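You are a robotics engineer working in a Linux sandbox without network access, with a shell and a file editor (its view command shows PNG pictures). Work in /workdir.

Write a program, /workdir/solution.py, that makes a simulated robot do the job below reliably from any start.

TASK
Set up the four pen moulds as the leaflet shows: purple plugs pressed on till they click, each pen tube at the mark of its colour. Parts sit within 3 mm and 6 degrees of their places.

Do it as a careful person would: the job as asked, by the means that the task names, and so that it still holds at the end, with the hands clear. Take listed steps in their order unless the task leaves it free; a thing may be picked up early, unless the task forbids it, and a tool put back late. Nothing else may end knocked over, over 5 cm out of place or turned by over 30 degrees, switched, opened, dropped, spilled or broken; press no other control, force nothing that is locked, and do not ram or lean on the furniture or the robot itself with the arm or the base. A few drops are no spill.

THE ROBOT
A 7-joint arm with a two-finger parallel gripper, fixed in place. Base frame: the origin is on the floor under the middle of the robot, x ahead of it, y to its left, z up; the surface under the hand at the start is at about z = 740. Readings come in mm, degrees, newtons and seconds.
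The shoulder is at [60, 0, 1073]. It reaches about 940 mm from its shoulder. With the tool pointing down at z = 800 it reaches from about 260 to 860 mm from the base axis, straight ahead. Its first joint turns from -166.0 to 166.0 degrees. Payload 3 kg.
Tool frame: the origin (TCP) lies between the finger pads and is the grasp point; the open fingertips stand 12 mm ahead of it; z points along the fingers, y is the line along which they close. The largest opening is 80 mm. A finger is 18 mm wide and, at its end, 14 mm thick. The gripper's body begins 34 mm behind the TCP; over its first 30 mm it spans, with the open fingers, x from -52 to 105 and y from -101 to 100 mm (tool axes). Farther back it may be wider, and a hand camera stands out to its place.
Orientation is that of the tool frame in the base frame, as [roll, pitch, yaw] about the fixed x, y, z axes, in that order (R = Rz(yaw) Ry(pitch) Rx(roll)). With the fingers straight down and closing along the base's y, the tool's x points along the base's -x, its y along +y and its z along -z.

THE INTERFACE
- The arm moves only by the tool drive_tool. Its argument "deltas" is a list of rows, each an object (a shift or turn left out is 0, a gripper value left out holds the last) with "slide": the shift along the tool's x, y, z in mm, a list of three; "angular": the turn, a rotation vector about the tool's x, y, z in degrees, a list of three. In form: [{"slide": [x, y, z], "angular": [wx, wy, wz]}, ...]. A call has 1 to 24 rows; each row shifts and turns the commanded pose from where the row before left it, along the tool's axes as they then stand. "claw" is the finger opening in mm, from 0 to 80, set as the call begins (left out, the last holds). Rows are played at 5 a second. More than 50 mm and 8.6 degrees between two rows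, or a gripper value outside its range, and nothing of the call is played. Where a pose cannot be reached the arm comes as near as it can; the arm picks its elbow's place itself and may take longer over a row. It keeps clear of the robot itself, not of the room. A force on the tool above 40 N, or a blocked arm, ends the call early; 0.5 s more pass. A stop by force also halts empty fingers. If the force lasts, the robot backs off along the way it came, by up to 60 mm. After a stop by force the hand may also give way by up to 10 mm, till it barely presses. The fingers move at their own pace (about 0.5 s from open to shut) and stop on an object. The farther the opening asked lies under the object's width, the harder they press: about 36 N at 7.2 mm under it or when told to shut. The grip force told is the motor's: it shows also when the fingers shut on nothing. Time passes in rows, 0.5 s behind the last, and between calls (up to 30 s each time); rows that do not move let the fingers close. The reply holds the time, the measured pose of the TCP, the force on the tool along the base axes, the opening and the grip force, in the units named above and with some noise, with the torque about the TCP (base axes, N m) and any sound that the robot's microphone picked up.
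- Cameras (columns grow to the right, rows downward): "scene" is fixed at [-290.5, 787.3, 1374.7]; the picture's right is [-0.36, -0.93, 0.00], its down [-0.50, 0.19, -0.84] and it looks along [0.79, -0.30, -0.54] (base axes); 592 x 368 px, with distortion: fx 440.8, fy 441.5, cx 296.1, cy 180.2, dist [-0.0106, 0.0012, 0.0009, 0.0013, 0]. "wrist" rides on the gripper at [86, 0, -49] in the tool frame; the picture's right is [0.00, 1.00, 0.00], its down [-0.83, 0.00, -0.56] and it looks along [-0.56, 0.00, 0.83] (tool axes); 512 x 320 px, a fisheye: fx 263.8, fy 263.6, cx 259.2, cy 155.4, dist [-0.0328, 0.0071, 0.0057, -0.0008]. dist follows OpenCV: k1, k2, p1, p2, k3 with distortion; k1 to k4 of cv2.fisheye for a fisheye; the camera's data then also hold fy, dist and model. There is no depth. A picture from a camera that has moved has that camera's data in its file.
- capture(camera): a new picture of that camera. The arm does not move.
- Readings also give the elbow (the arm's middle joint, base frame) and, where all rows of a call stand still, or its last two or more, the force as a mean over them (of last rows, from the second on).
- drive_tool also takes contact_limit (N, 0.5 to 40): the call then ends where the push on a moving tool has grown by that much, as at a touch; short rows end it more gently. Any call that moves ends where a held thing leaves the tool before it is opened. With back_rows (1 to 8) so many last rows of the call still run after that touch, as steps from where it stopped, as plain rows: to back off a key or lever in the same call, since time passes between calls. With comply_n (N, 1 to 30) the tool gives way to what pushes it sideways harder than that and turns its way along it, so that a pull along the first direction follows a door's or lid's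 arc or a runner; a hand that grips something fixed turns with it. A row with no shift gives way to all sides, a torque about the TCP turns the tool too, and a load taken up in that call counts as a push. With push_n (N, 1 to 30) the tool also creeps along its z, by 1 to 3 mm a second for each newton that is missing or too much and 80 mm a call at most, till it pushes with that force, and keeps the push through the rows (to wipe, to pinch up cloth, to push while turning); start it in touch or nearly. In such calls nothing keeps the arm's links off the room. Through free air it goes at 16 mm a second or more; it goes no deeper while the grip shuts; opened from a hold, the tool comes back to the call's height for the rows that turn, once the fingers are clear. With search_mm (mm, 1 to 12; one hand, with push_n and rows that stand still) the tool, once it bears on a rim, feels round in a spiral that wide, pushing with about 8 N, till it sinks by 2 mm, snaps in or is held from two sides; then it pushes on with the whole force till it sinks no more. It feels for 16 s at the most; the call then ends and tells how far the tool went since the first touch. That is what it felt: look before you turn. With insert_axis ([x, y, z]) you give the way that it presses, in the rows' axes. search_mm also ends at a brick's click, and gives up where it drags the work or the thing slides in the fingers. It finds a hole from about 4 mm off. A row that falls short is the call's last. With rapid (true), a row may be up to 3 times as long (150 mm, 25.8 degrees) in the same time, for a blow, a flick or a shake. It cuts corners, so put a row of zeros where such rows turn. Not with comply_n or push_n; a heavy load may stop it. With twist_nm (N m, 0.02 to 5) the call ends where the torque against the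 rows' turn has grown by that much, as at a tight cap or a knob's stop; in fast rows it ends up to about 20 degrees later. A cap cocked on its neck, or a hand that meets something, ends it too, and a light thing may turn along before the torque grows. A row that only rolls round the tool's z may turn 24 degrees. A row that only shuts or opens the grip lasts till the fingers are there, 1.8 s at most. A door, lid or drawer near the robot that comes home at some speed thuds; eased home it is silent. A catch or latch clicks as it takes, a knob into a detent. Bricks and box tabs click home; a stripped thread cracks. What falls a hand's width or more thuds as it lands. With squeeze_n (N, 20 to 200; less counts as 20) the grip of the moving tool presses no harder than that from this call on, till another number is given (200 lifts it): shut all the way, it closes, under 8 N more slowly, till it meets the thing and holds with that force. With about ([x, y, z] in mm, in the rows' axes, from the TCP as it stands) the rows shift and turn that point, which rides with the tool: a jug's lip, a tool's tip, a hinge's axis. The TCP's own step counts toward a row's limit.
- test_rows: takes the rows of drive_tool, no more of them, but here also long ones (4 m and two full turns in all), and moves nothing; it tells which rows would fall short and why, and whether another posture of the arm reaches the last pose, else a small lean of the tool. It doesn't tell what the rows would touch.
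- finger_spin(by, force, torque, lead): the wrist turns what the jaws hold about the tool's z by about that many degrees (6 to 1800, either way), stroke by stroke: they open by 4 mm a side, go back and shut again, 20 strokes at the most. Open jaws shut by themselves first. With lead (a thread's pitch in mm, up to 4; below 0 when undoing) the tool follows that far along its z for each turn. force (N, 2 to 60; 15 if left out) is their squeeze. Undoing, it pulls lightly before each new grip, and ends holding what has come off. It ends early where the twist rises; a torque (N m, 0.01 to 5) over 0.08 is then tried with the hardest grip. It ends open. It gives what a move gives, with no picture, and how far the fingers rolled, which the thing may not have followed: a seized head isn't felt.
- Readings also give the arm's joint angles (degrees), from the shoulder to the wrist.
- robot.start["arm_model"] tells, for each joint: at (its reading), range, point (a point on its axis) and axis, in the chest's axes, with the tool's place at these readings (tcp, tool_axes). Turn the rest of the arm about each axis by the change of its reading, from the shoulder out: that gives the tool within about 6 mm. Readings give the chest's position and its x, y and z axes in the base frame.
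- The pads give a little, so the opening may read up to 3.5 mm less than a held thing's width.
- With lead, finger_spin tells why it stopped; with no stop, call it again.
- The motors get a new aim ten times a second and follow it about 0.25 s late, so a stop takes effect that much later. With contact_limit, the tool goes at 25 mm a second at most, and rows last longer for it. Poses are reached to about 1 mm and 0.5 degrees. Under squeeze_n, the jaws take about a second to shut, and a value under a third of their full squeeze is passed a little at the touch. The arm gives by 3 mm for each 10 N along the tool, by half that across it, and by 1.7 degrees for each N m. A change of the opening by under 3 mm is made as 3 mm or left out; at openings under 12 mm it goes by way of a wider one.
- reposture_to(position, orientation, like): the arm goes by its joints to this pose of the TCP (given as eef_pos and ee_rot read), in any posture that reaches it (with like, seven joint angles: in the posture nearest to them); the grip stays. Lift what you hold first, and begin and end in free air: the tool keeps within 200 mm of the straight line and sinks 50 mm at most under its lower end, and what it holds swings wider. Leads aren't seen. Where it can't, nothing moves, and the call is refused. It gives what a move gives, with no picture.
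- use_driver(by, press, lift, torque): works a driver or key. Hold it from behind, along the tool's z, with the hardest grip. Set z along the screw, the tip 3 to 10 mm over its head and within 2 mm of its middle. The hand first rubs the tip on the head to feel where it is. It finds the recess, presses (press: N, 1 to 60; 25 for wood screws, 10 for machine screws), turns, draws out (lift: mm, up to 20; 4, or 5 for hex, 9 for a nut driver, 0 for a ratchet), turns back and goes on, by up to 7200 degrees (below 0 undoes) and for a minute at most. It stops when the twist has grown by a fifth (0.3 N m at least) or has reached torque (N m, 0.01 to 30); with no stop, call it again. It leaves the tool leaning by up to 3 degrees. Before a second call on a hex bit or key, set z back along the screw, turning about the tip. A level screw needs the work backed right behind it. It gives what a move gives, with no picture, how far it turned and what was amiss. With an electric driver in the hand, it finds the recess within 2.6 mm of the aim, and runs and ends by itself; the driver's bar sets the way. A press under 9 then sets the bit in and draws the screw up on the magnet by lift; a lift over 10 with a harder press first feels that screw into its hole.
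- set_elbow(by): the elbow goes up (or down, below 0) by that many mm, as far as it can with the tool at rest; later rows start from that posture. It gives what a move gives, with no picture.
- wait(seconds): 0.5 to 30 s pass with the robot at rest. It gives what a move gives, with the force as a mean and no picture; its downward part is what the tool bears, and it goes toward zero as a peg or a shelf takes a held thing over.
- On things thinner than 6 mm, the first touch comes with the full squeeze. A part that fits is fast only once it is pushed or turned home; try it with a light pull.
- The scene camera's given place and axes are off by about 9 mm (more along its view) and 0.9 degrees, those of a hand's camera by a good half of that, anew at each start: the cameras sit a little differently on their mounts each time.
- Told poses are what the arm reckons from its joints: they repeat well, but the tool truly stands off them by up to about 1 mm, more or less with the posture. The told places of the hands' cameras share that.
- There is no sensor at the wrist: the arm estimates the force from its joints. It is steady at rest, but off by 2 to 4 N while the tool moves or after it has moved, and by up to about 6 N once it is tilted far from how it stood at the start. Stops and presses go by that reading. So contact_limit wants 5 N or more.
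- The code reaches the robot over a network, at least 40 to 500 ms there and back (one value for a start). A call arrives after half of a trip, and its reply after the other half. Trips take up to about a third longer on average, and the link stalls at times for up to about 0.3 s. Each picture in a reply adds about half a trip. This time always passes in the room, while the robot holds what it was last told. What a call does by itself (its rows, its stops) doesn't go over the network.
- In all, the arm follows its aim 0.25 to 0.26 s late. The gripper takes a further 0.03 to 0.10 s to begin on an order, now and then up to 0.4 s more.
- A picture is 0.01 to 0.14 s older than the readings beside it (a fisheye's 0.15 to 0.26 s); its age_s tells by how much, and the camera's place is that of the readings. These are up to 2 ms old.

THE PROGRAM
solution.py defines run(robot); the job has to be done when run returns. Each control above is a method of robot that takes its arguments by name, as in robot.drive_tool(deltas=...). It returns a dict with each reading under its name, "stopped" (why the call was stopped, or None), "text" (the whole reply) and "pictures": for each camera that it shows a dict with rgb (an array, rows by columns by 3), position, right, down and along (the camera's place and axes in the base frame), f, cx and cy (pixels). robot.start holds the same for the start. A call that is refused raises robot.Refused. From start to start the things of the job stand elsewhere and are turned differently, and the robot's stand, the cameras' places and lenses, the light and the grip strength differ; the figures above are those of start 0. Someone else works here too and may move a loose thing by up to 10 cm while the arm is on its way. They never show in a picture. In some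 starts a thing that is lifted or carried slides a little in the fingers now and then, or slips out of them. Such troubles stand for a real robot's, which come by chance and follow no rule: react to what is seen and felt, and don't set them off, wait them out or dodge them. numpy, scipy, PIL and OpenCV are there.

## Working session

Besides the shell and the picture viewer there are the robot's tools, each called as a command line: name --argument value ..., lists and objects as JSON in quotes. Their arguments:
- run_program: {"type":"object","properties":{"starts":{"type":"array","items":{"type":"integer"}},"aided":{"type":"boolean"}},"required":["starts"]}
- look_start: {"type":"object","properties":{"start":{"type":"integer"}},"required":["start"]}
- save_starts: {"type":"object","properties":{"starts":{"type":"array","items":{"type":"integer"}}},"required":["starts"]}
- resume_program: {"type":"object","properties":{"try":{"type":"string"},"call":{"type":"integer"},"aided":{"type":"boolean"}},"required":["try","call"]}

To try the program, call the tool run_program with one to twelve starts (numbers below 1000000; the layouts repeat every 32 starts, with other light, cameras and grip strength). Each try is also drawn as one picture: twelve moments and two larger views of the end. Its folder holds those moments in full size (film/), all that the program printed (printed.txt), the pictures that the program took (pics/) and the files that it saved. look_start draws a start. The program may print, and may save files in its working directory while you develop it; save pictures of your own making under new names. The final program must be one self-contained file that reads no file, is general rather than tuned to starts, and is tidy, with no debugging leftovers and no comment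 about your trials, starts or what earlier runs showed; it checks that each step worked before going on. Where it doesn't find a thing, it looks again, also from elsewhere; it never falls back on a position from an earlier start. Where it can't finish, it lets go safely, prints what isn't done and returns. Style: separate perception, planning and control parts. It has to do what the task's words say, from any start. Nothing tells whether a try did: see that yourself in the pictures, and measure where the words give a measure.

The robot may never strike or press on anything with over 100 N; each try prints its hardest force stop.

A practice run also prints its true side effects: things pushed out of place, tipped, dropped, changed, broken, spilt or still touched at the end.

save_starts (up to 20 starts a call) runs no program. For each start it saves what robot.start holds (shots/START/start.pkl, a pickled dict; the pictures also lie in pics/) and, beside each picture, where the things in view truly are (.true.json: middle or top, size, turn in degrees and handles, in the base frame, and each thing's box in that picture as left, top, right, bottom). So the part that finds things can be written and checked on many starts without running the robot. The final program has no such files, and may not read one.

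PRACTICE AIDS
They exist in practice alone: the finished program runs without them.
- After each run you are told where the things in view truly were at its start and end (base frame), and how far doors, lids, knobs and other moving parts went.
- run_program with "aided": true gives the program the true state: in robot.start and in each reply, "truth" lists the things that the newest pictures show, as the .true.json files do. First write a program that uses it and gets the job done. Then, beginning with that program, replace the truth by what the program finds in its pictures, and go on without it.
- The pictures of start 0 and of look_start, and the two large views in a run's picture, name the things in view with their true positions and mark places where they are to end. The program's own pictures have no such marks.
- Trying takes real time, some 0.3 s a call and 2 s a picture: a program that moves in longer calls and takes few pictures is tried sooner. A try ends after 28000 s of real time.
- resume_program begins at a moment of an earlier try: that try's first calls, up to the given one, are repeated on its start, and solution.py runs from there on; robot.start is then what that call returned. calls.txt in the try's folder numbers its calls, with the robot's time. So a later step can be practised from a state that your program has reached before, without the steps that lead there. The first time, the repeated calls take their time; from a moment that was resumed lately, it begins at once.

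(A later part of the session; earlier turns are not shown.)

run_program --starts '[90,91,92,93,94,95,96,97,98,99,100,101]'

```text
start 90: the program ran to its end; ended at 1118 s after 638 calls; force stops 0; side effects: none; picture: runs/033_start90/film.png
truly, at the start (base frame, mm): pen mould base middle [522.0, -12.0, 765.0], turned 174.0 degrees; pen tube middle [656.0, 360.0, 748.0], turned 1.0 degrees; top stopper middle [527.0, -335.0, 764.0], turned 38.0 degrees; clear sleeve middle [459.0, -298.0, 755.0], turned -88.0 degrees; pen tube middle [579.0, 321.0, 782.0], turned -51.0 degrees; top stopper middle [701.0, -505.0, 764.0], turned 34.0 degrees; clear sleeve middle [514.0, -497.0, 792.0], turned 64.0 degrees; pen tube middle [644.0, 199.0, 782.0], turned 83.0 degrees; top stopper middle [746.0, -304.0, 752.0], turned 55.0 degrees; clear sleeve middle [645.0, -441.0, 792.0], turned 142.0 degrees; pen tube middle [534.0, 260.0, 782.0], turned 3.0 degrees; top stopper middle [585.0, -424.0, 764.0], turned 13.0 degrees; clear sleeve middle [589.0, -375.0, 792.0], turned -117.0 degrees; foot plug middle [533.0, 152.0, 769.0], turned -118.0 degrees; foot plug middle [463.0, 88.0, 752.0], turned -141.0 degrees; foot plug middle [658.0, 155.0, 769.0], turned 0.0 degrees
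truly, at the end (base frame, mm): pen mould base middle [522.0, -12.0, 765.0], turned 174.0 degrees; pen tube middle [613.0, -29.0, 824.0], turned -110.0 degrees; top stopper middle [612.0, -29.0, 855.0], turned -74.0 degrees; clear sleeve middle [428.0, -11.0, 822.0], turned -76.0 degrees; pen tube middle [551.0, -23.0, 823.0], turned -56.0 degrees; top stopper middle [488.0, -16.0, 853.0], turned -153.0 degrees; clear sleeve middle [552.0, -22.0, 824.0], turned 59.0 degrees; pen tube middle [489.0, -17.0, 822.0], turned 76.0 degrees; top stopper middle [551.0, -23.0, 854.0], turned 49.0 degrees; clear sleeve middle [490.0, -16.0, 823.0], turned 136.0 degrees; pen tube middle [428.0, -10.0, 821.0], turned -137.0 degrees; top stopper middle [428.0, -10.0, 852.0], turned 157.0 degrees; clear sleeve middle [613.0, -29.0, 825.0], turned -123.0 degrees; foot plug middle [614.0, -29.0, 791.0], turned -154.0 degrees; foot plug middle [429.0, -10.0, 788.0], turned -29.0 degrees; foot plug middle [490.0, -17.0, 789.0], turned 69.0 degrees
Setback: the plug is not where it was.
All four moulds are set up.

start 91: the program ran to its end; ended at 1056 s after 609 calls; force stops 0; side effects: none; picture: runs/033_start91/film.png
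truly, at the start (base frame, mm): pen mould base middle [600.0, 293.0, 767.0], turned -46.0 degrees; pen tube middle [349.0, 592.0, 782.0], turned -83.0 degrees; top stopper middle [497.0, 257.0, 747.0], turned -48.0 degrees; clear sleeve middle [734.0, 102.0, 792.0], turned 9.0 degrees; pen tube middle [276.0, 606.0, 748.0], turned -137.0 degrees; top stopper middle [595.0, 159.0, 748.0], turned 116.0 degrees; clear sleeve middle [858.0, 73.0, 792.0], turned -157.0 degrees; pen tube middle [450.0, 594.0, 782.0], turned -89.0 degrees; top stopper middle [687.0, 300.0, 764.0], turned 62.0 degrees; clear sleeve middle [785.0, -69.0, 755.0], turned 136.0 degrees; pen tube middle [386.0, 500.0, 782.0], turned -132.0 degrees; top stopper middle [909.0, 153.0, 764.0], turned -127.0 degrees; clear sleeve middle [908.0, 235.0, 754.0], turned -46.0 degrees; foot plug middle [428.0, 404.0, 769.0], turned 45.0 degrees; foot plug middle [481.0, 433.0, 769.0], turned 44.0 degrees; foot plug middle [472.0, 498.0, 769.0], turned -59.0 degrees
truly, at the end (base frame, mm): pen mould base middle [599.0, 292.0, 767.0], turned -46.0 degrees; pen tube middle [540.0, 365.0, 824.0], turned -129.0 degrees; top stopper middle [625.0, 276.0, 856.0], turned -134.0 degrees; clear sleeve middle [584.0, 321.0, 825.0], turned -36.0 degrees; pen tube middle [583.0, 321.0, 824.0], turned 133.0 degrees; top stopper middle [583.0, 321.0, 856.0], turned 75.0 degrees; clear sleeve middle [540.0, 366.0, 825.0], turned 113.0 degrees; pen tube middle [626.0, 276.0, 824.0], turned -150.0 degrees; top stopper middle [540.0, 365.0, 856.0], turned -163.0 degrees; clear sleeve middle [626.0, 276.0, 825.0], turned -12.0 degrees; pen tube middle [669.0, 231.0, 824.0], turned 167.0 degrees; top stopper middle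 [669.0, 231.0, 856.0], turned 172.0 degrees; clear sleeve middle [668.0, 231.0, 825.0], turned -136.0 degrees; foot plug middle [540.0, 365.0, 791.0], turned -15.0 degrees; foot plug middle [583.0, 320.0, 791.0], turned -64.0 degrees; foot plug middle [626.0, 276.0, 791.0], turned -120.0 degrees
Setback: the part has slipped out of the fingers.
All four moulds are set up.

start 92: the program ran to its end; ended at 928 s after 544 calls; force stops 0; side effects: none; picture: runs/033_start92/film.png
truly, at the start (base frame, mm): pen mould base middle [561.0, -28.0, 766.0], turned -15.0 degrees; pen tube middle [646.0, 423.0, 782.0], turned 174.0 degrees; top stopper middle [755.0, -334.0, 747.0], turned -97.0 degrees; clear sleeve middle [549.0, -288.0, 792.0], turned -117.0 degrees; pen tube middle [529.0, 392.0, 782.0], turned -174.0 degrees; top stopper middle [640.0, -261.0, 765.0], turned -9.0 degrees; clear sleeve middle [685.0, -396.0, 792.0], turned 46.0 degrees; pen tube middle [678.0, 370.0, 782.0], turned -176.0 degrees; top stopper middle [688.0, -138.0, 764.0], turned 46.0 degrees; clear sleeve middle [683.0, -288.0, 792.0], turned 50.0 degrees; pen tube middle [567.0, 369.0, 782.0], turned 135.0 degrees; top stopper middle [634.0, -362.0, 764.0], turned -35.0 degrees; clear sleeve middle [546.0, -195.0, 792.0], turned 78.0 degrees; foot plug middle [537.0, 223.0, 769.0], turned 96.0 degrees; foot plug middle [581.0, 151.0, 769.0], turned 168.0 degrees; foot plug middle [634.0, 276.0, 769.0], turned -142.0 degrees
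truly, at the end (base frame, mm): pen mould base middle [561.0, -28.0, 766.0], turned -15.0 degrees; pen tube middle [473.0, 4.0, 822.0], turned 159.0 degrees; top stopper middle [652.0, -45.0, 856.0], turned 50.0 degrees; clear sleeve middle [533.0, -13.0, 823.0], turned -132.0 degrees; pen tube middle [533.0, -13.0, 822.0], turned 171.0 degrees; top stopper middle [592.0, -29.0, 855.0], turned 141.0 degrees; clear sleeve middle [653.0, -45.0, 825.0], turned 31.0 degrees; pen tube middle [592.0, -29.0, 823.0], turned 169.0 degrees; top stopper middle [473.0, 4.0, 853.0], turned -29.0 degrees; clear sleeve middle [593.0, -29.0, 824.0], turned 35.0 degrees; pen tube middle [652.0, -45.0, 824.0], turned 120.0 degrees; top stopper middle [533.0, -13.0, 854.0], turned 130.0 degrees; clear sleeve middle [473.0, 4.0, 823.0], turned 77.0 degrees; foot plug middle [473.0, 3.0, 789.0], turned 96.0 degrees; foot plug middle [533.0, -13.0, 789.0], turned 153.0 degrees; foot plug middle [653.0, -45.0, 791.0], turned 143.0 degrees
All four moulds are set up.

start 93: the program ran to its end; ended at 925 s after 522 calls; force stops 0; side effects: none; picture: runs/033_start93/film.png
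truly, at the start (base frame, mm): pen mould base middle [520.0, -10.0, 765.0], turned -123.0 degrees; pen tube middle [692.0, 340.0, 782.0], turned 94.0 degrees; top stopper middle [557.0, -356.0, 764.0], turned -86.0 degrees; clear sleeve middle [699.0, -268.0, 792.0], turned 67.0 degrees; pen tube middle [615.0, 376.0, 782.0], turned -24.0 degrees; top stopper middle [572.0, -436.0, 764.0], turned -3.0 degrees; clear sleeve middle [531.0, -260.0, 792.0], turned 126.0 degrees; pen tube middle [694.0, 257.0, 782.0], turned 26.0 degrees; top stopper middle [682.0, 38.0, 764.0], turned -35.0 degrees; clear sleeve middle [564.0, -521.0, 755.0], turned -179.0 degrees; pen tube middle [575.0, 307.0, 782.0], turned 25.0 degrees; top stopper middle [453.0, -311.0, 747.0], turned -83.0 degrees; clear sleeve middle [701.0, -324.0, 792.0], turned 92.0 degrees; foot plug middle [555.0, 232.0, 769.0], turned -55.0 degrees; foot plug middle [614.0, 183.0, 769.0], turned 93.0 degrees; foot plug middle [668.0, 206.0, 769.0], turned -1.0 degrees
truly, at the end (base frame, mm): pen mould base middle [521.0, -10.0, 765.0], turned -122.0 degrees; pen tube middle [574.0, 64.0, 826.0], turned 123.0 degrees; top stopper middle [571.0, 64.0, 857.0], turned -134.0 degrees; clear sleeve middle [540.0, 12.0, 825.0], turned 36.0 degrees; pen tube middle [541.0, 12.0, 824.0], turned 5.0 degrees; top stopper middle [505.0, -40.0, 853.0], turned 24.0 degrees; clear sleeve middle [574.0, 65.0, 827.0], turned 155.0 degrees; pen tube middle [507.0, -41.0, 822.0], turned 55.0 degrees; top stopper middle [539.0, 12.0, 855.0], turned -22.0 degrees; clear sleeve middle [474.0, -93.0, 821.0], turned -141.0 degrees; pen tube middle [474.0, -93.0, 820.0], turned 53.0 degrees; top stopper middle [472.0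, -93.0, 851.0], turned 121.0 degrees; clear sleeve middle [508.0, -40.0, 823.0], turned 121.0 degrees; foot plug middle [576.0, 64.0, 793.0], turned -101.0 degrees; foot plug middle [542.0, 12.0, 791.0], turned 122.0 degrees; foot plug middle [476.0, -93.0, 787.0], turned 177.0 degrees
All four moulds are set up.

start 94: the program ran to its end; ended at 941 s after 554 calls; force stops 0; side effects: none; picture: runs/033_start94/film.png
truly, at the start (base frame, mm): pen mould base middle [470.0, 314.0, 765.0], turned 24.0 degrees; pen tube middle [342.0, 612.0, 782.0], turned 64.0 degrees; top stopper middle [742.0, 50.0, 764.0], turned 93.0 degrees; clear sleeve middle [759.0, 162.0, 792.0], turned -114.0 degrees; pen tube middle [286.0, 571.0, 782.0], turned -2.0 degrees; top stopper middle [670.0, 304.0, 764.0], turned -141.0 degrees; clear sleeve middle [617.0, 235.0, 792.0], turned 151.0 degrees; pen tube middle [380.0, 621.0, 782.0], turned -45.0 degrees; top stopper middle [656.0, 363.0, 764.0], turned 93.0 degrees; clear sleeve middle [804.0, 33.0, 792.0], turned -7.0 degrees; pen tube middle [255.0, 489.0, 748.0], turned -44.0 degrees; top stopper middle [677.0, 38.0, 747.0], turned 134.0 degrees; clear sleeve middle [873.0, 83.0, 792.0], turned -10.0 degrees; foot plug middle [381.0, 530.0, 769.0], turned 45.0 degrees; foot plug middle [354.0, 438.0, 769.0], turned -6.0 degrees; foot plug middle [427.0, 575.0, 769.0], turned 45.0 degrees
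truly, at the end (base frame, mm): pen mould base middle [470.0, 313.0, 765.0], turned 24.0 degrees; pen tube middle [379.0, 280.0, 815.0], turned 41.0 degrees; top stopper middle [434.0, 303.0, 851.0], turned -4.0 degrees; clear sleeve middle [379.0, 280.0, 816.0], turned -150.0 degrees; pen tube middle [436.0, 305.0, 820.0], turned -38.0 degrees; top stopper middle [377.0, 279.0, 847.0], turned 153.0 degrees; clear sleeve middle [548.0, 355.0, 830.0], turned -56.0 degrees; pen tube middle [492.0, 330.0, 824.0], turned -66.0 degrees; top stopper middle [491.0, 328.0, 856.0], turned 72.0 degrees; clear sleeve middle [435.0, 305.0, 821.0], turned -28.0 degrees; pen tube middle [548.0, 354.0, 829.0], turned -51.0 degrees; top stopper middle [546.0, 353.0, 860.0], turned -103.0 degrees; clear sleeve middle [492.0, 329.0, 825.0], turned 164.0 degrees; foot plug middle [437.0, 307.0, 787.0], turned -36.0 degrees; foot plug middle [380.0, 282.0, 782.0], turned -42.0 degrees; foot plug middle [494.0, 332.0, 791.0], turned -36.0 degrees
Setback: the part has slipped out of the fingers.
All four moulds are set up.

start 95: the program ran to its end; ended at 889 s after 533 calls; force stops 0; side effects: none; picture: runs/033_start95/film.png
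truly, at the start (base frame, mm): pen mould base middle [581.0, 8.0, 767.0], turned -90.0 degrees; pen tube middle [661.0, 458.0, 748.0], turned 0.0 degrees; top stopper middle [512.0, -421.0, 752.0], turned 165.0 degrees; clear sleeve middle [507.0, -179.0, 792.0], turned 156.0 degrees; pen tube middle [549.0, 437.0, 770.0], turned -60.0 degrees; top stopper middle [614.0, -363.0, 764.0], turned 71.0 degrees; clear sleeve middle [583.0, -313.0, 792.0], turned -23.0 degrees; pen tube middle [629.0, 351.0, 782.0], turned -105.0 degrees; top stopper middle [655.0, 27.0, 764.0], turned -71.0 degrees; clear sleeve middle [747.0, -151.0, 754.0], turned 94.0 degrees; pen tube middle [535.0, 333.0, 782.0], turned 40.0 degrees; top stopper middle [497.0, -69.0, 752.0], turned -8.0 degrees; clear sleeve middle [760.0, -342.0, 755.0], turned 90.0 degrees; foot plug middle [599.0, 290.0, 769.0], turned -17.0 degrees; foot plug middle [543.0, 212.0, 769.0], turned -6.0 degrees; foot plug middle [670.0, 294.0, 769.0], turned -17.0 degrees
truly, at the end (base frame, mm): pen mould base middle [580.0, 8.0, 767.0], turned -90.0 degrees; pen tube middle [588.0, 101.0, 824.0], turned -90.0 degrees; top stopper middle [588.0, -85.0, 856.0], turned 121.0 degrees; clear sleeve middle [588.0, 101.0, 825.0], turned -159.0 degrees; pen tube middle [588.0, 39.0, 824.0], turned -15.0 degrees; top stopper middle [588.0, 39.0, 856.0], turned 146.0 degrees; clear sleeve middle [588.0, 39.0, 825.0], turned 23.0 degrees; pen tube middle [588.0, -23.0, 824.0], turned -150.0 degrees; top stopper middle [587.0, 101.0, 856.0], turned 154.0 degrees; clear sleeve middle [588.0, -85.0, 825.0], turned -63.0 degrees; pen tube middle [588.0, -85.0, 824.0], turned -3.0 degrees; top stopper middle [588.0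, -23.0, 856.0], turned -98.0 degrees; clear sleeve middle [588.0, -23.0, 825.0], turned 4.0 degrees; foot plug middle [588.0, 39.0, 791.0], turned 102.0 degrees; foot plug middle [587.0, 101.0, 791.0], turned 9.0 degrees; foot plug middle [588.0, -85.0, 791.0], turned -166.0 degrees
All four moulds are set up.

start 96: the program ran to its end; ended at 928 s after 552 calls; force stops 0; side effects: none; picture: runs/033_start96/film.png
truly, at the start (base frame, mm): pen mould base middle [430.0, 532.0, 766.0], turned -153.0 degrees; pen tube middle [244.0, 826.0, 782.0], turned -105.0 degrees; top stopper middle [837.0, 335.0, 747.0], turned -41.0 degrees; clear sleeve middle [576.0, 411.0, 792.0], turned 139.0 degrees; pen tube middle [240.0, 764.0, 782.0], turned -28.0 degrees; top stopper middle [685.0, 215.0, 764.0], turned -111.0 degrees; clear sleeve middle [602.0, 281.0, 792.0], turned -143.0 degrees; pen tube middle [315.0, 765.0, 782.0], turned -45.0 degrees; top stopper middle [651.0, 555.0, 752.0], turned -103.0 degrees; clear sleeve middle [572.0, 331.0, 792.0], turned -50.0 degrees; pen tube middle [245.0, 677.0, 782.0], turned -33.0 degrees; top stopper middle [707.0, 260.0, 764.0], turned -119.0 degrees; clear sleeve middle [744.0, 214.0, 792.0], turned -43.0 degrees; foot plug middle [285.0, 606.0, 769.0], turned -20.0 degrees; foot plug middle [361.0, 627.0, 769.0], turned 45.0 degrees; foot plug middle [362.0, 718.0, 769.0], turned 45.0 degrees
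truly, at the end (base frame, mm): pen mould base middle [429.0, 531.0, 766.0], turned -153.0 degrees; pen tube middle [516.0, 565.0, 824.0], turned -123.0 degrees; top stopper middle [348.0, 482.0, 853.0], turned -111.0 degrees; clear sleeve middle [404.0, 510.0, 824.0], turned 136.0 degrees; pen tube middle [460.0, 537.0, 823.0], turned -32.0 degrees; top stopper middle [515.0, 565.0, 856.0], turned 141.0 degrees; clear sleeve middle [460.0, 537.0, 824.0], turned -146.0 degrees; pen tube middle [404.0, 510.0, 823.0], turned -49.0 degrees; top stopper middle [404.0, 510.0, 854.0], turned -151.0 degrees; clear sleeve middle [516.0, 565.0, 825.0], turned -83.0 degrees; pen tube middle [349.0, 482.0, 822.0], turned -35.0 degrees; top stopper middle [460.0, 537.0, 855.0], turned 118.0 degrees; clear sleeve middle [349.0, 482.0, 823.0], turned -47.0 degrees; foot plug middle [516.0, 566.0, 791.0], turned -83.0 degrees; foot plug middle [460.0, 538.0, 790.0], turned 42.0 degrees; foot plug middle [349.0, 482.0, 789.0], turned 86.0 degrees
All four moulds are set up.

start 97: the program ran to its end; ended at 913 s after 531 calls; force stops 0; side effects: none; picture: runs/033_start97/film.png
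truly, at the start (base frame, mm): pen mould base middle [603.0, -79.0, 766.0], turned -174.0 degrees; pen tube middle [692.0, 260.0, 782.0], turned 34.0 degrees; top stopper middle [603.0, -437.0, 764.0], turned 74.0 degrees; clear sleeve middle [455.0, -390.0, 755.0], turned -95.0 degrees; pen tube middle [613.0, 268.0, 782.0], turned 117.0 degrees; top stopper middle [513.0, -308.0, 764.0], turned 179.0 degrees; clear sleeve middle [630.0, -521.0, 792.0], turned -29.0 degrees; pen tube middle [645.0, 190.0, 782.0], turned -3.0 degrees; top stopper middle [749.0, -200.0, 752.0], turned -173.0 degrees; clear sleeve middle [690.0, -457.0, 792.0], turned -152.0 degrees; pen tube middle [569.0, 204.0, 782.0], turned 166.0 degrees; top stopper middle [538.0, -524.0, 764.0], turned 82.0 degrees; clear sleeve middle [554.0, -457.0, 792.0], turned 172.0 degrees; foot plug middle [580.0, 108.0, 769.0], turned -34.0 degrees; foot plug middle [569.0, 33.0, 769.0], turned 135.0 degrees; foot plug middle [689.0, 94.0, 769.0], turned 40.0 degrees
truly, at the end (base frame, mm): pen mould base middle [603.0, -79.0, 766.0], turned -174.0 degrees; pen tube middle [696.0, -78.0, 824.0], turned 42.0 degrees; top stopper middle [511.0, -96.0, 854.0], turned -69.0 degrees; clear sleeve middle [512.0, -96.0, 823.0], turned -143.0 degrees; pen tube middle [635.0, -84.0, 823.0], turned 124.0 degrees; top stopper middle [696.0, -78.0, 855.0], turned -174.0 degrees; clear sleeve middle [634.0, -84.0, 824.0], turned -21.0 degrees; pen tube middle [573.0, -90.0, 823.0], turned 4.0 degrees; top stopper middle [573.0, -90.0, 854.0], turned -165.0 degrees; clear sleeve middle [572.0, -90.0, 824.0], turned -144.0 degrees; pen tube middle [511.0, -96.0, 822.0], turned 157.0 degrees; top stopper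 middle [635.0, -84.0, 855.0], turned -135.0 degrees; clear sleeve middle [697.0, -78.0, 825.0], turned 179.0 degrees; foot plug middle [635.0, -84.0, 790.0], turned -72.0 degrees; foot plug middle [511.0, -96.0, 789.0], turned 131.0 degrees; foot plug middle [573.0, -90.0, 790.0], turned 47.0 degrees
All four moulds are set up.

start 98: the program ran to its end; ended at 1121 s after 633 calls; force stops 0; side effects: none; picture: runs/033_start98/film.png
truly, at the start (base frame, mm): pen mould base middle [555.0, -35.0, 765.0], turned 6.0 degrees; pen tube middle [560.0, 308.0, 782.0], turned 77.0 degrees; top stopper middle [679.0, -372.0, 747.0], turned 84.0 degrees; clear sleeve middle [477.0, -377.0, 792.0], turned 179.0 degrees; pen tube middle [530.0, 408.0, 748.0], turned 179.0 degrees; top stopper middle [616.0, -403.0, 764.0], turned -17.0 degrees; clear sleeve middle [514.0, -433.0, 792.0], turned -33.0 degrees; pen tube middle [632.0, 278.0, 782.0], turned 37.0 degrees; top stopper middle [706.0, -260.0, 752.0], turned 27.0 degrees; clear sleeve middle [548.0, -167.0, 792.0], turned 147.0 degrees; pen tube middle [522.0, 280.0, 782.0], turned -45.0 degrees; top stopper middle [432.0, -206.0, 748.0], turned 91.0 degrees; clear sleeve middle [746.0, -455.0, 755.0], turned -136.0 degrees; foot plug middle [481.0, 232.0, 769.0], turned -90.0 degrees; foot plug middle [500.0, 153.0, 769.0], turned -52.0 degrees; foot plug middle [588.0, 211.0, 769.0], turned -174.0 degrees
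truly, at the end (base frame, mm): pen mould base middle [556.0, -35.0, 765.0], turned 6.0 degrees; pen tube middle [463.0, -37.0, 822.0], turned 82.0 degrees; top stopper middle [586.0, -24.0, 854.0], turned -96.0 degrees; clear sleeve middle [524.0, -31.0, 823.0], turned -175.0 degrees; pen tube middle [524.0, -30.0, 822.0], turned -54.0 degrees; top stopper middle [463.0, -37.0, 854.0], turned -56.0 degrees; clear sleeve middle [586.0, -24.0, 823.0], turned -28.0 degrees; pen tube middle [586.0, -24.0, 822.0], turned 44.0 degrees; top stopper middle [524.0, -30.0, 854.0], turned 33.0 degrees; clear sleeve middle [463.0, -37.0, 823.0], turned 153.0 degrees; pen tube middle [648.0, -18.0, 822.0], turned -39.0 degrees; top stopper middle [647.0, -18.0, 854.0], turned 7.0 degrees; clear sleeve middle [647.0, -18.0, 823.0], turned -23.0 degrees; foot plug middle [524.0, -31.0, 789.0], turned 82.0 degrees; foot plug middle [462.0, -37.0, 789.0], turned -46.0 degrees; foot plug middle [647.0, -18.0, 789.0], turned 117.0 degrees
Setback: the part has slipped out of the fingers.
Setback: the part has slipped out of the fingers.
All four moulds are set up.

start 99: the program ran to its end; ended at 1346 s after 619 calls; force stops 0; side effects: none; picture: runs/033_start99/film.png
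truly, at the start (base frame, mm): pen mould base middle [516.0, 293.0, 766.0], turned 129.0 degrees; pen tube middle [368.0, 684.0, 782.0], turned -52.0 degrees; top stopper middle [810.0, 132.0, 764.0], turned -18.0 degrees; clear sleeve middle [937.0, 16.0, 754.0], turned -135.0 degrees; pen tube middle [261.0, 577.0, 782.0], turned -71.0 degrees; top stopper middle [850.0, 45.0, 764.0], turned 69.0 degrees; clear sleeve middle [852.0, 158.0, 792.0], turned -112.0 degrees; pen tube middle [444.0, 607.0, 782.0], turned 3.0 degrees; top stopper middle [732.0, 277.0, 764.0], turned -124.0 degrees; clear sleeve middle [778.0, 25.0, 792.0], turned -47.0 degrees; pen tube middle [360.0, 488.0, 782.0], turned -138.0 degrees; top stopper middle [881.0, 124.0, 764.0], turned 169.0 degrees; clear sleeve middle [739.0, 97.0, 792.0], turned -64.0 degrees; foot plug middle [412.0, 516.0, 769.0], turned 44.0 degrees; foot plug middle [427.0, 457.0, 769.0], turned -76.0 degrees; foot plug middle [458.0, 560.0, 769.0], turned 44.0 degrees
truly, at the end (base frame, mm): pen mould base middle [516.0, 293.0, 766.0], turned 129.0 degrees; pen tube middle [566.0, 213.0, 821.0], turned -117.0 degrees; top stopper middle [525.0, 260.0, 853.0], turned 143.0 degrees; clear sleeve middle [448.0, 358.0, 824.0], turned 93.0 degrees; pen tube middle [527.0, 261.0, 822.0], turned -120.0 degrees; top stopper middle [485.0, 307.0, 854.0], turned 20.0 degrees; clear sleeve middle [488.0, 310.0, 823.0], turned 169.0 degrees; pen tube middle [487.0, 309.0, 822.0], turned -48.0 degrees; top stopper middle [564.0, 211.0, 853.0], turned 79.0 degrees; clear sleeve middle [527.0, 261.0, 823.0], turned -96.0 degrees; pen tube middle [448.0, 358.0, 823.0], turned 172.0 degrees; top stopper middle [447.0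, 356.0, 854.0], turned 45.0 degrees; clear sleeve middle [565.0, 213.0, 822.0], turned -126.0 degrees; foot plug middle [450.0, 359.0, 790.0], turned -54.0 degrees; foot plug middle [568.0, 215.0, 789.0], turned -35.0 degrees; foot plug middle [489.0, 311.0, 789.0], turned -36.0 degrees
Setback: the plug is not where it was.
Setback: the part has slipped out of the fingers.
Setback: the part has slipped out of the fingers.
All four moulds are set up.

start 100: the program ran to its end; ended at 879 s after 537 calls; force stops 0; side effects: none; picture: runs/033_start100/film.png
truly, at the start (base frame, mm): pen mould base middle [466.0, 474.0, 767.0], turned -156.0 degrees; pen tube middle [259.0, 742.0, 782.0], turned -45.0 degrees; top stopper middle [598.0, 254.0, 764.0], turned 166.0 degrees; clear sleeve middle [770.0, 47.0, 754.0], turned -135.0 degrees; pen tube middle [185.0, 699.0, 782.0], turned 103.0 degrees; top stopper middle [512.0, 294.0, 764.0], turned 81.0 degrees; clear sleeve middle [787.0, 289.0, 792.0], turned -160.0 degrees; pen tube middle [305.0, 697.0, 782.0], turned -45.0 degrees; top stopper middle [692.0, 437.0, 752.0], turned -104.0 degrees; clear sleeve middle [752.0, 149.0, 792.0], turned -172.0 degrees; pen tube middle [268.0, 684.0, 782.0], turned -12.0 degrees; top stopper middle [572.0, 297.0, 764.0], turned -149.0 degrees; clear sleeve middle [655.0, 193.0, 792.0], turned -113.0 degrees; foot plug middle [277.0, 513.0, 769.0], turned -106.0 degrees; foot plug middle [370.0, 564.0, 769.0], turned -133.0 degrees; foot plug middle [377.0, 655.0, 769.0], turned -61.0 degrees
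truly, at the end (base frame, mm): pen mould base middle [466.0, 475.0, 767.0], turned -156.0 degrees; pen tube middle [555.0, 505.0, 824.0], turned -65.0 degrees; top stopper middle [385.0, 429.0, 856.0], turned -155.0 degrees; clear sleeve middle [385.0, 429.0, 825.0], turned 25.0 degrees; pen tube middle [498.0, 480.0, 824.0], turned 82.0 degrees; top stopper middle [555.0, 506.0, 856.0], turned 50.0 degrees; clear sleeve middle [441.0, 455.0, 825.0], turned 178.0 degrees; pen tube middle [441.0, 455.0, 824.0], turned -66.0 degrees; top stopper middle [441.0, 455.0, 856.0], turned -126.0 degrees; clear sleeve middle [498.0, 481.0, 825.0], turned 167.0 degrees; pen tube middle [384.0, 429.0, 824.0], turned -154.0 degrees; top stopper middle [498.0, 481.0, 856.0], turned 85.0 degrees; clear sleeve middle [554.0, 505.0, 825.0], turned -120.0 degrees; foot plug middle [554.0, 506.0, 791.0], turned -127.0 degrees; foot plug middle [498.0, 480.0, 791.0], turned -154.0 degrees; foot plug middle [385.0, 429.0, 791.0], turned -157.0 degrees
Setback: the part has slipped out of the fingers.
All four moulds are set up.

start 101: the program ran to its end; ended at 927 s after 578 calls; force stops 0; side effects: none; picture: runs/033_start101/film.png
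truly, at the start (base frame, mm): pen mould base middle [629.0, 2.0, 767.0], turned -73.0 degrees; pen tube middle [666.0, 342.0, 782.0], turned 37.0 degrees; top stopper middle [518.0, -357.0, 764.0], turned -112.0 degrees; clear sleeve middle [534.0, -253.0, 792.0], turned 179.0 degrees; pen tube middle [530.0, 338.0, 782.0], turned 154.0 degrees; top stopper middle [761.0, -215.0, 747.0], turned 83.0 degrees; clear sleeve middle [658.0, -409.0, 792.0], turned 168.0 degrees; pen tube middle [610.0, 318.0, 782.0], turned -143.0 degrees; top stopper middle [737.0, -127.0, 752.0], turned 86.0 degrees; clear sleeve middle [551.0, -186.0, 792.0], turned 107.0 degrees; pen tube middle [563.0, 321.0, 782.0], turned 22.0 degrees; top stopper middle [510.0, 28.0, 764.0], turned 162.0 degrees; clear sleeve middle [761.0, -340.0, 754.0], turned 91.0 degrees; foot plug middle [547.0, 247.0, 769.0], turned -68.0 degrees; foot plug middle [551.0, 178.0, 769.0], turned 50.0 degrees; foot plug middle [658.0, 255.0, 769.0], turned 0.0 degrees
truly, at the end (base frame, mm): pen mould base middle [629.0, 2.0, 767.0], turned -73.0 degrees; pen tube middle [610.0, 93.0, 824.0], turned 10.0 degrees; top stopper middle [628.0, 33.0, 856.0], turned -170.0 degrees; clear sleeve middle [645.0, -26.0, 825.0], turned 135.0 degrees; pen tube middle [628.0, 33.0, 824.0], turned 126.0 degrees; top stopper middle [662.0, -85.0, 856.0], turned 98.0 degrees; clear sleeve middle [628.0, 33.0, 825.0], turned 139.0 degrees; pen tube middle [645.0, -26.0, 824.0], turned -22.0 degrees; top stopper middle [646.0, -26.0, 856.0], turned 42.0 degrees; clear sleeve middle [609.0, 93.0, 825.0], turned 79.0 degrees; pen tube middle [663.0, -85.0, 824.0], turned -22.0 degrees; top stopper middle [610.0, 92.0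, 856.0], turned 134.0 degrees; clear sleeve middle [662.0, -85.0, 825.0], turned 1.0 degrees; foot plug middle [627.0, 34.0, 791.0], turned -142.0 degrees; foot plug middle [610.0, 93.0, 791.0], turned 22.0 degrees; foot plug middle [663.0, -85.0, 791.0], turned -119.0 degrees
Setback: the part has slipped out of the fingers.
All four moulds are set up.
```

```bash
cd /workdir && cmp solution.py final_v2.py && echo same && python3 -c "import ast;ast.parse(open('solution.py').read());print('parses')" && wc -l solution.py && grep -nE "open\(|pickle|truth|imwrite|np\.load|np\.save" solution.py | head
```

```text
same
parses
2423 solution.py
```

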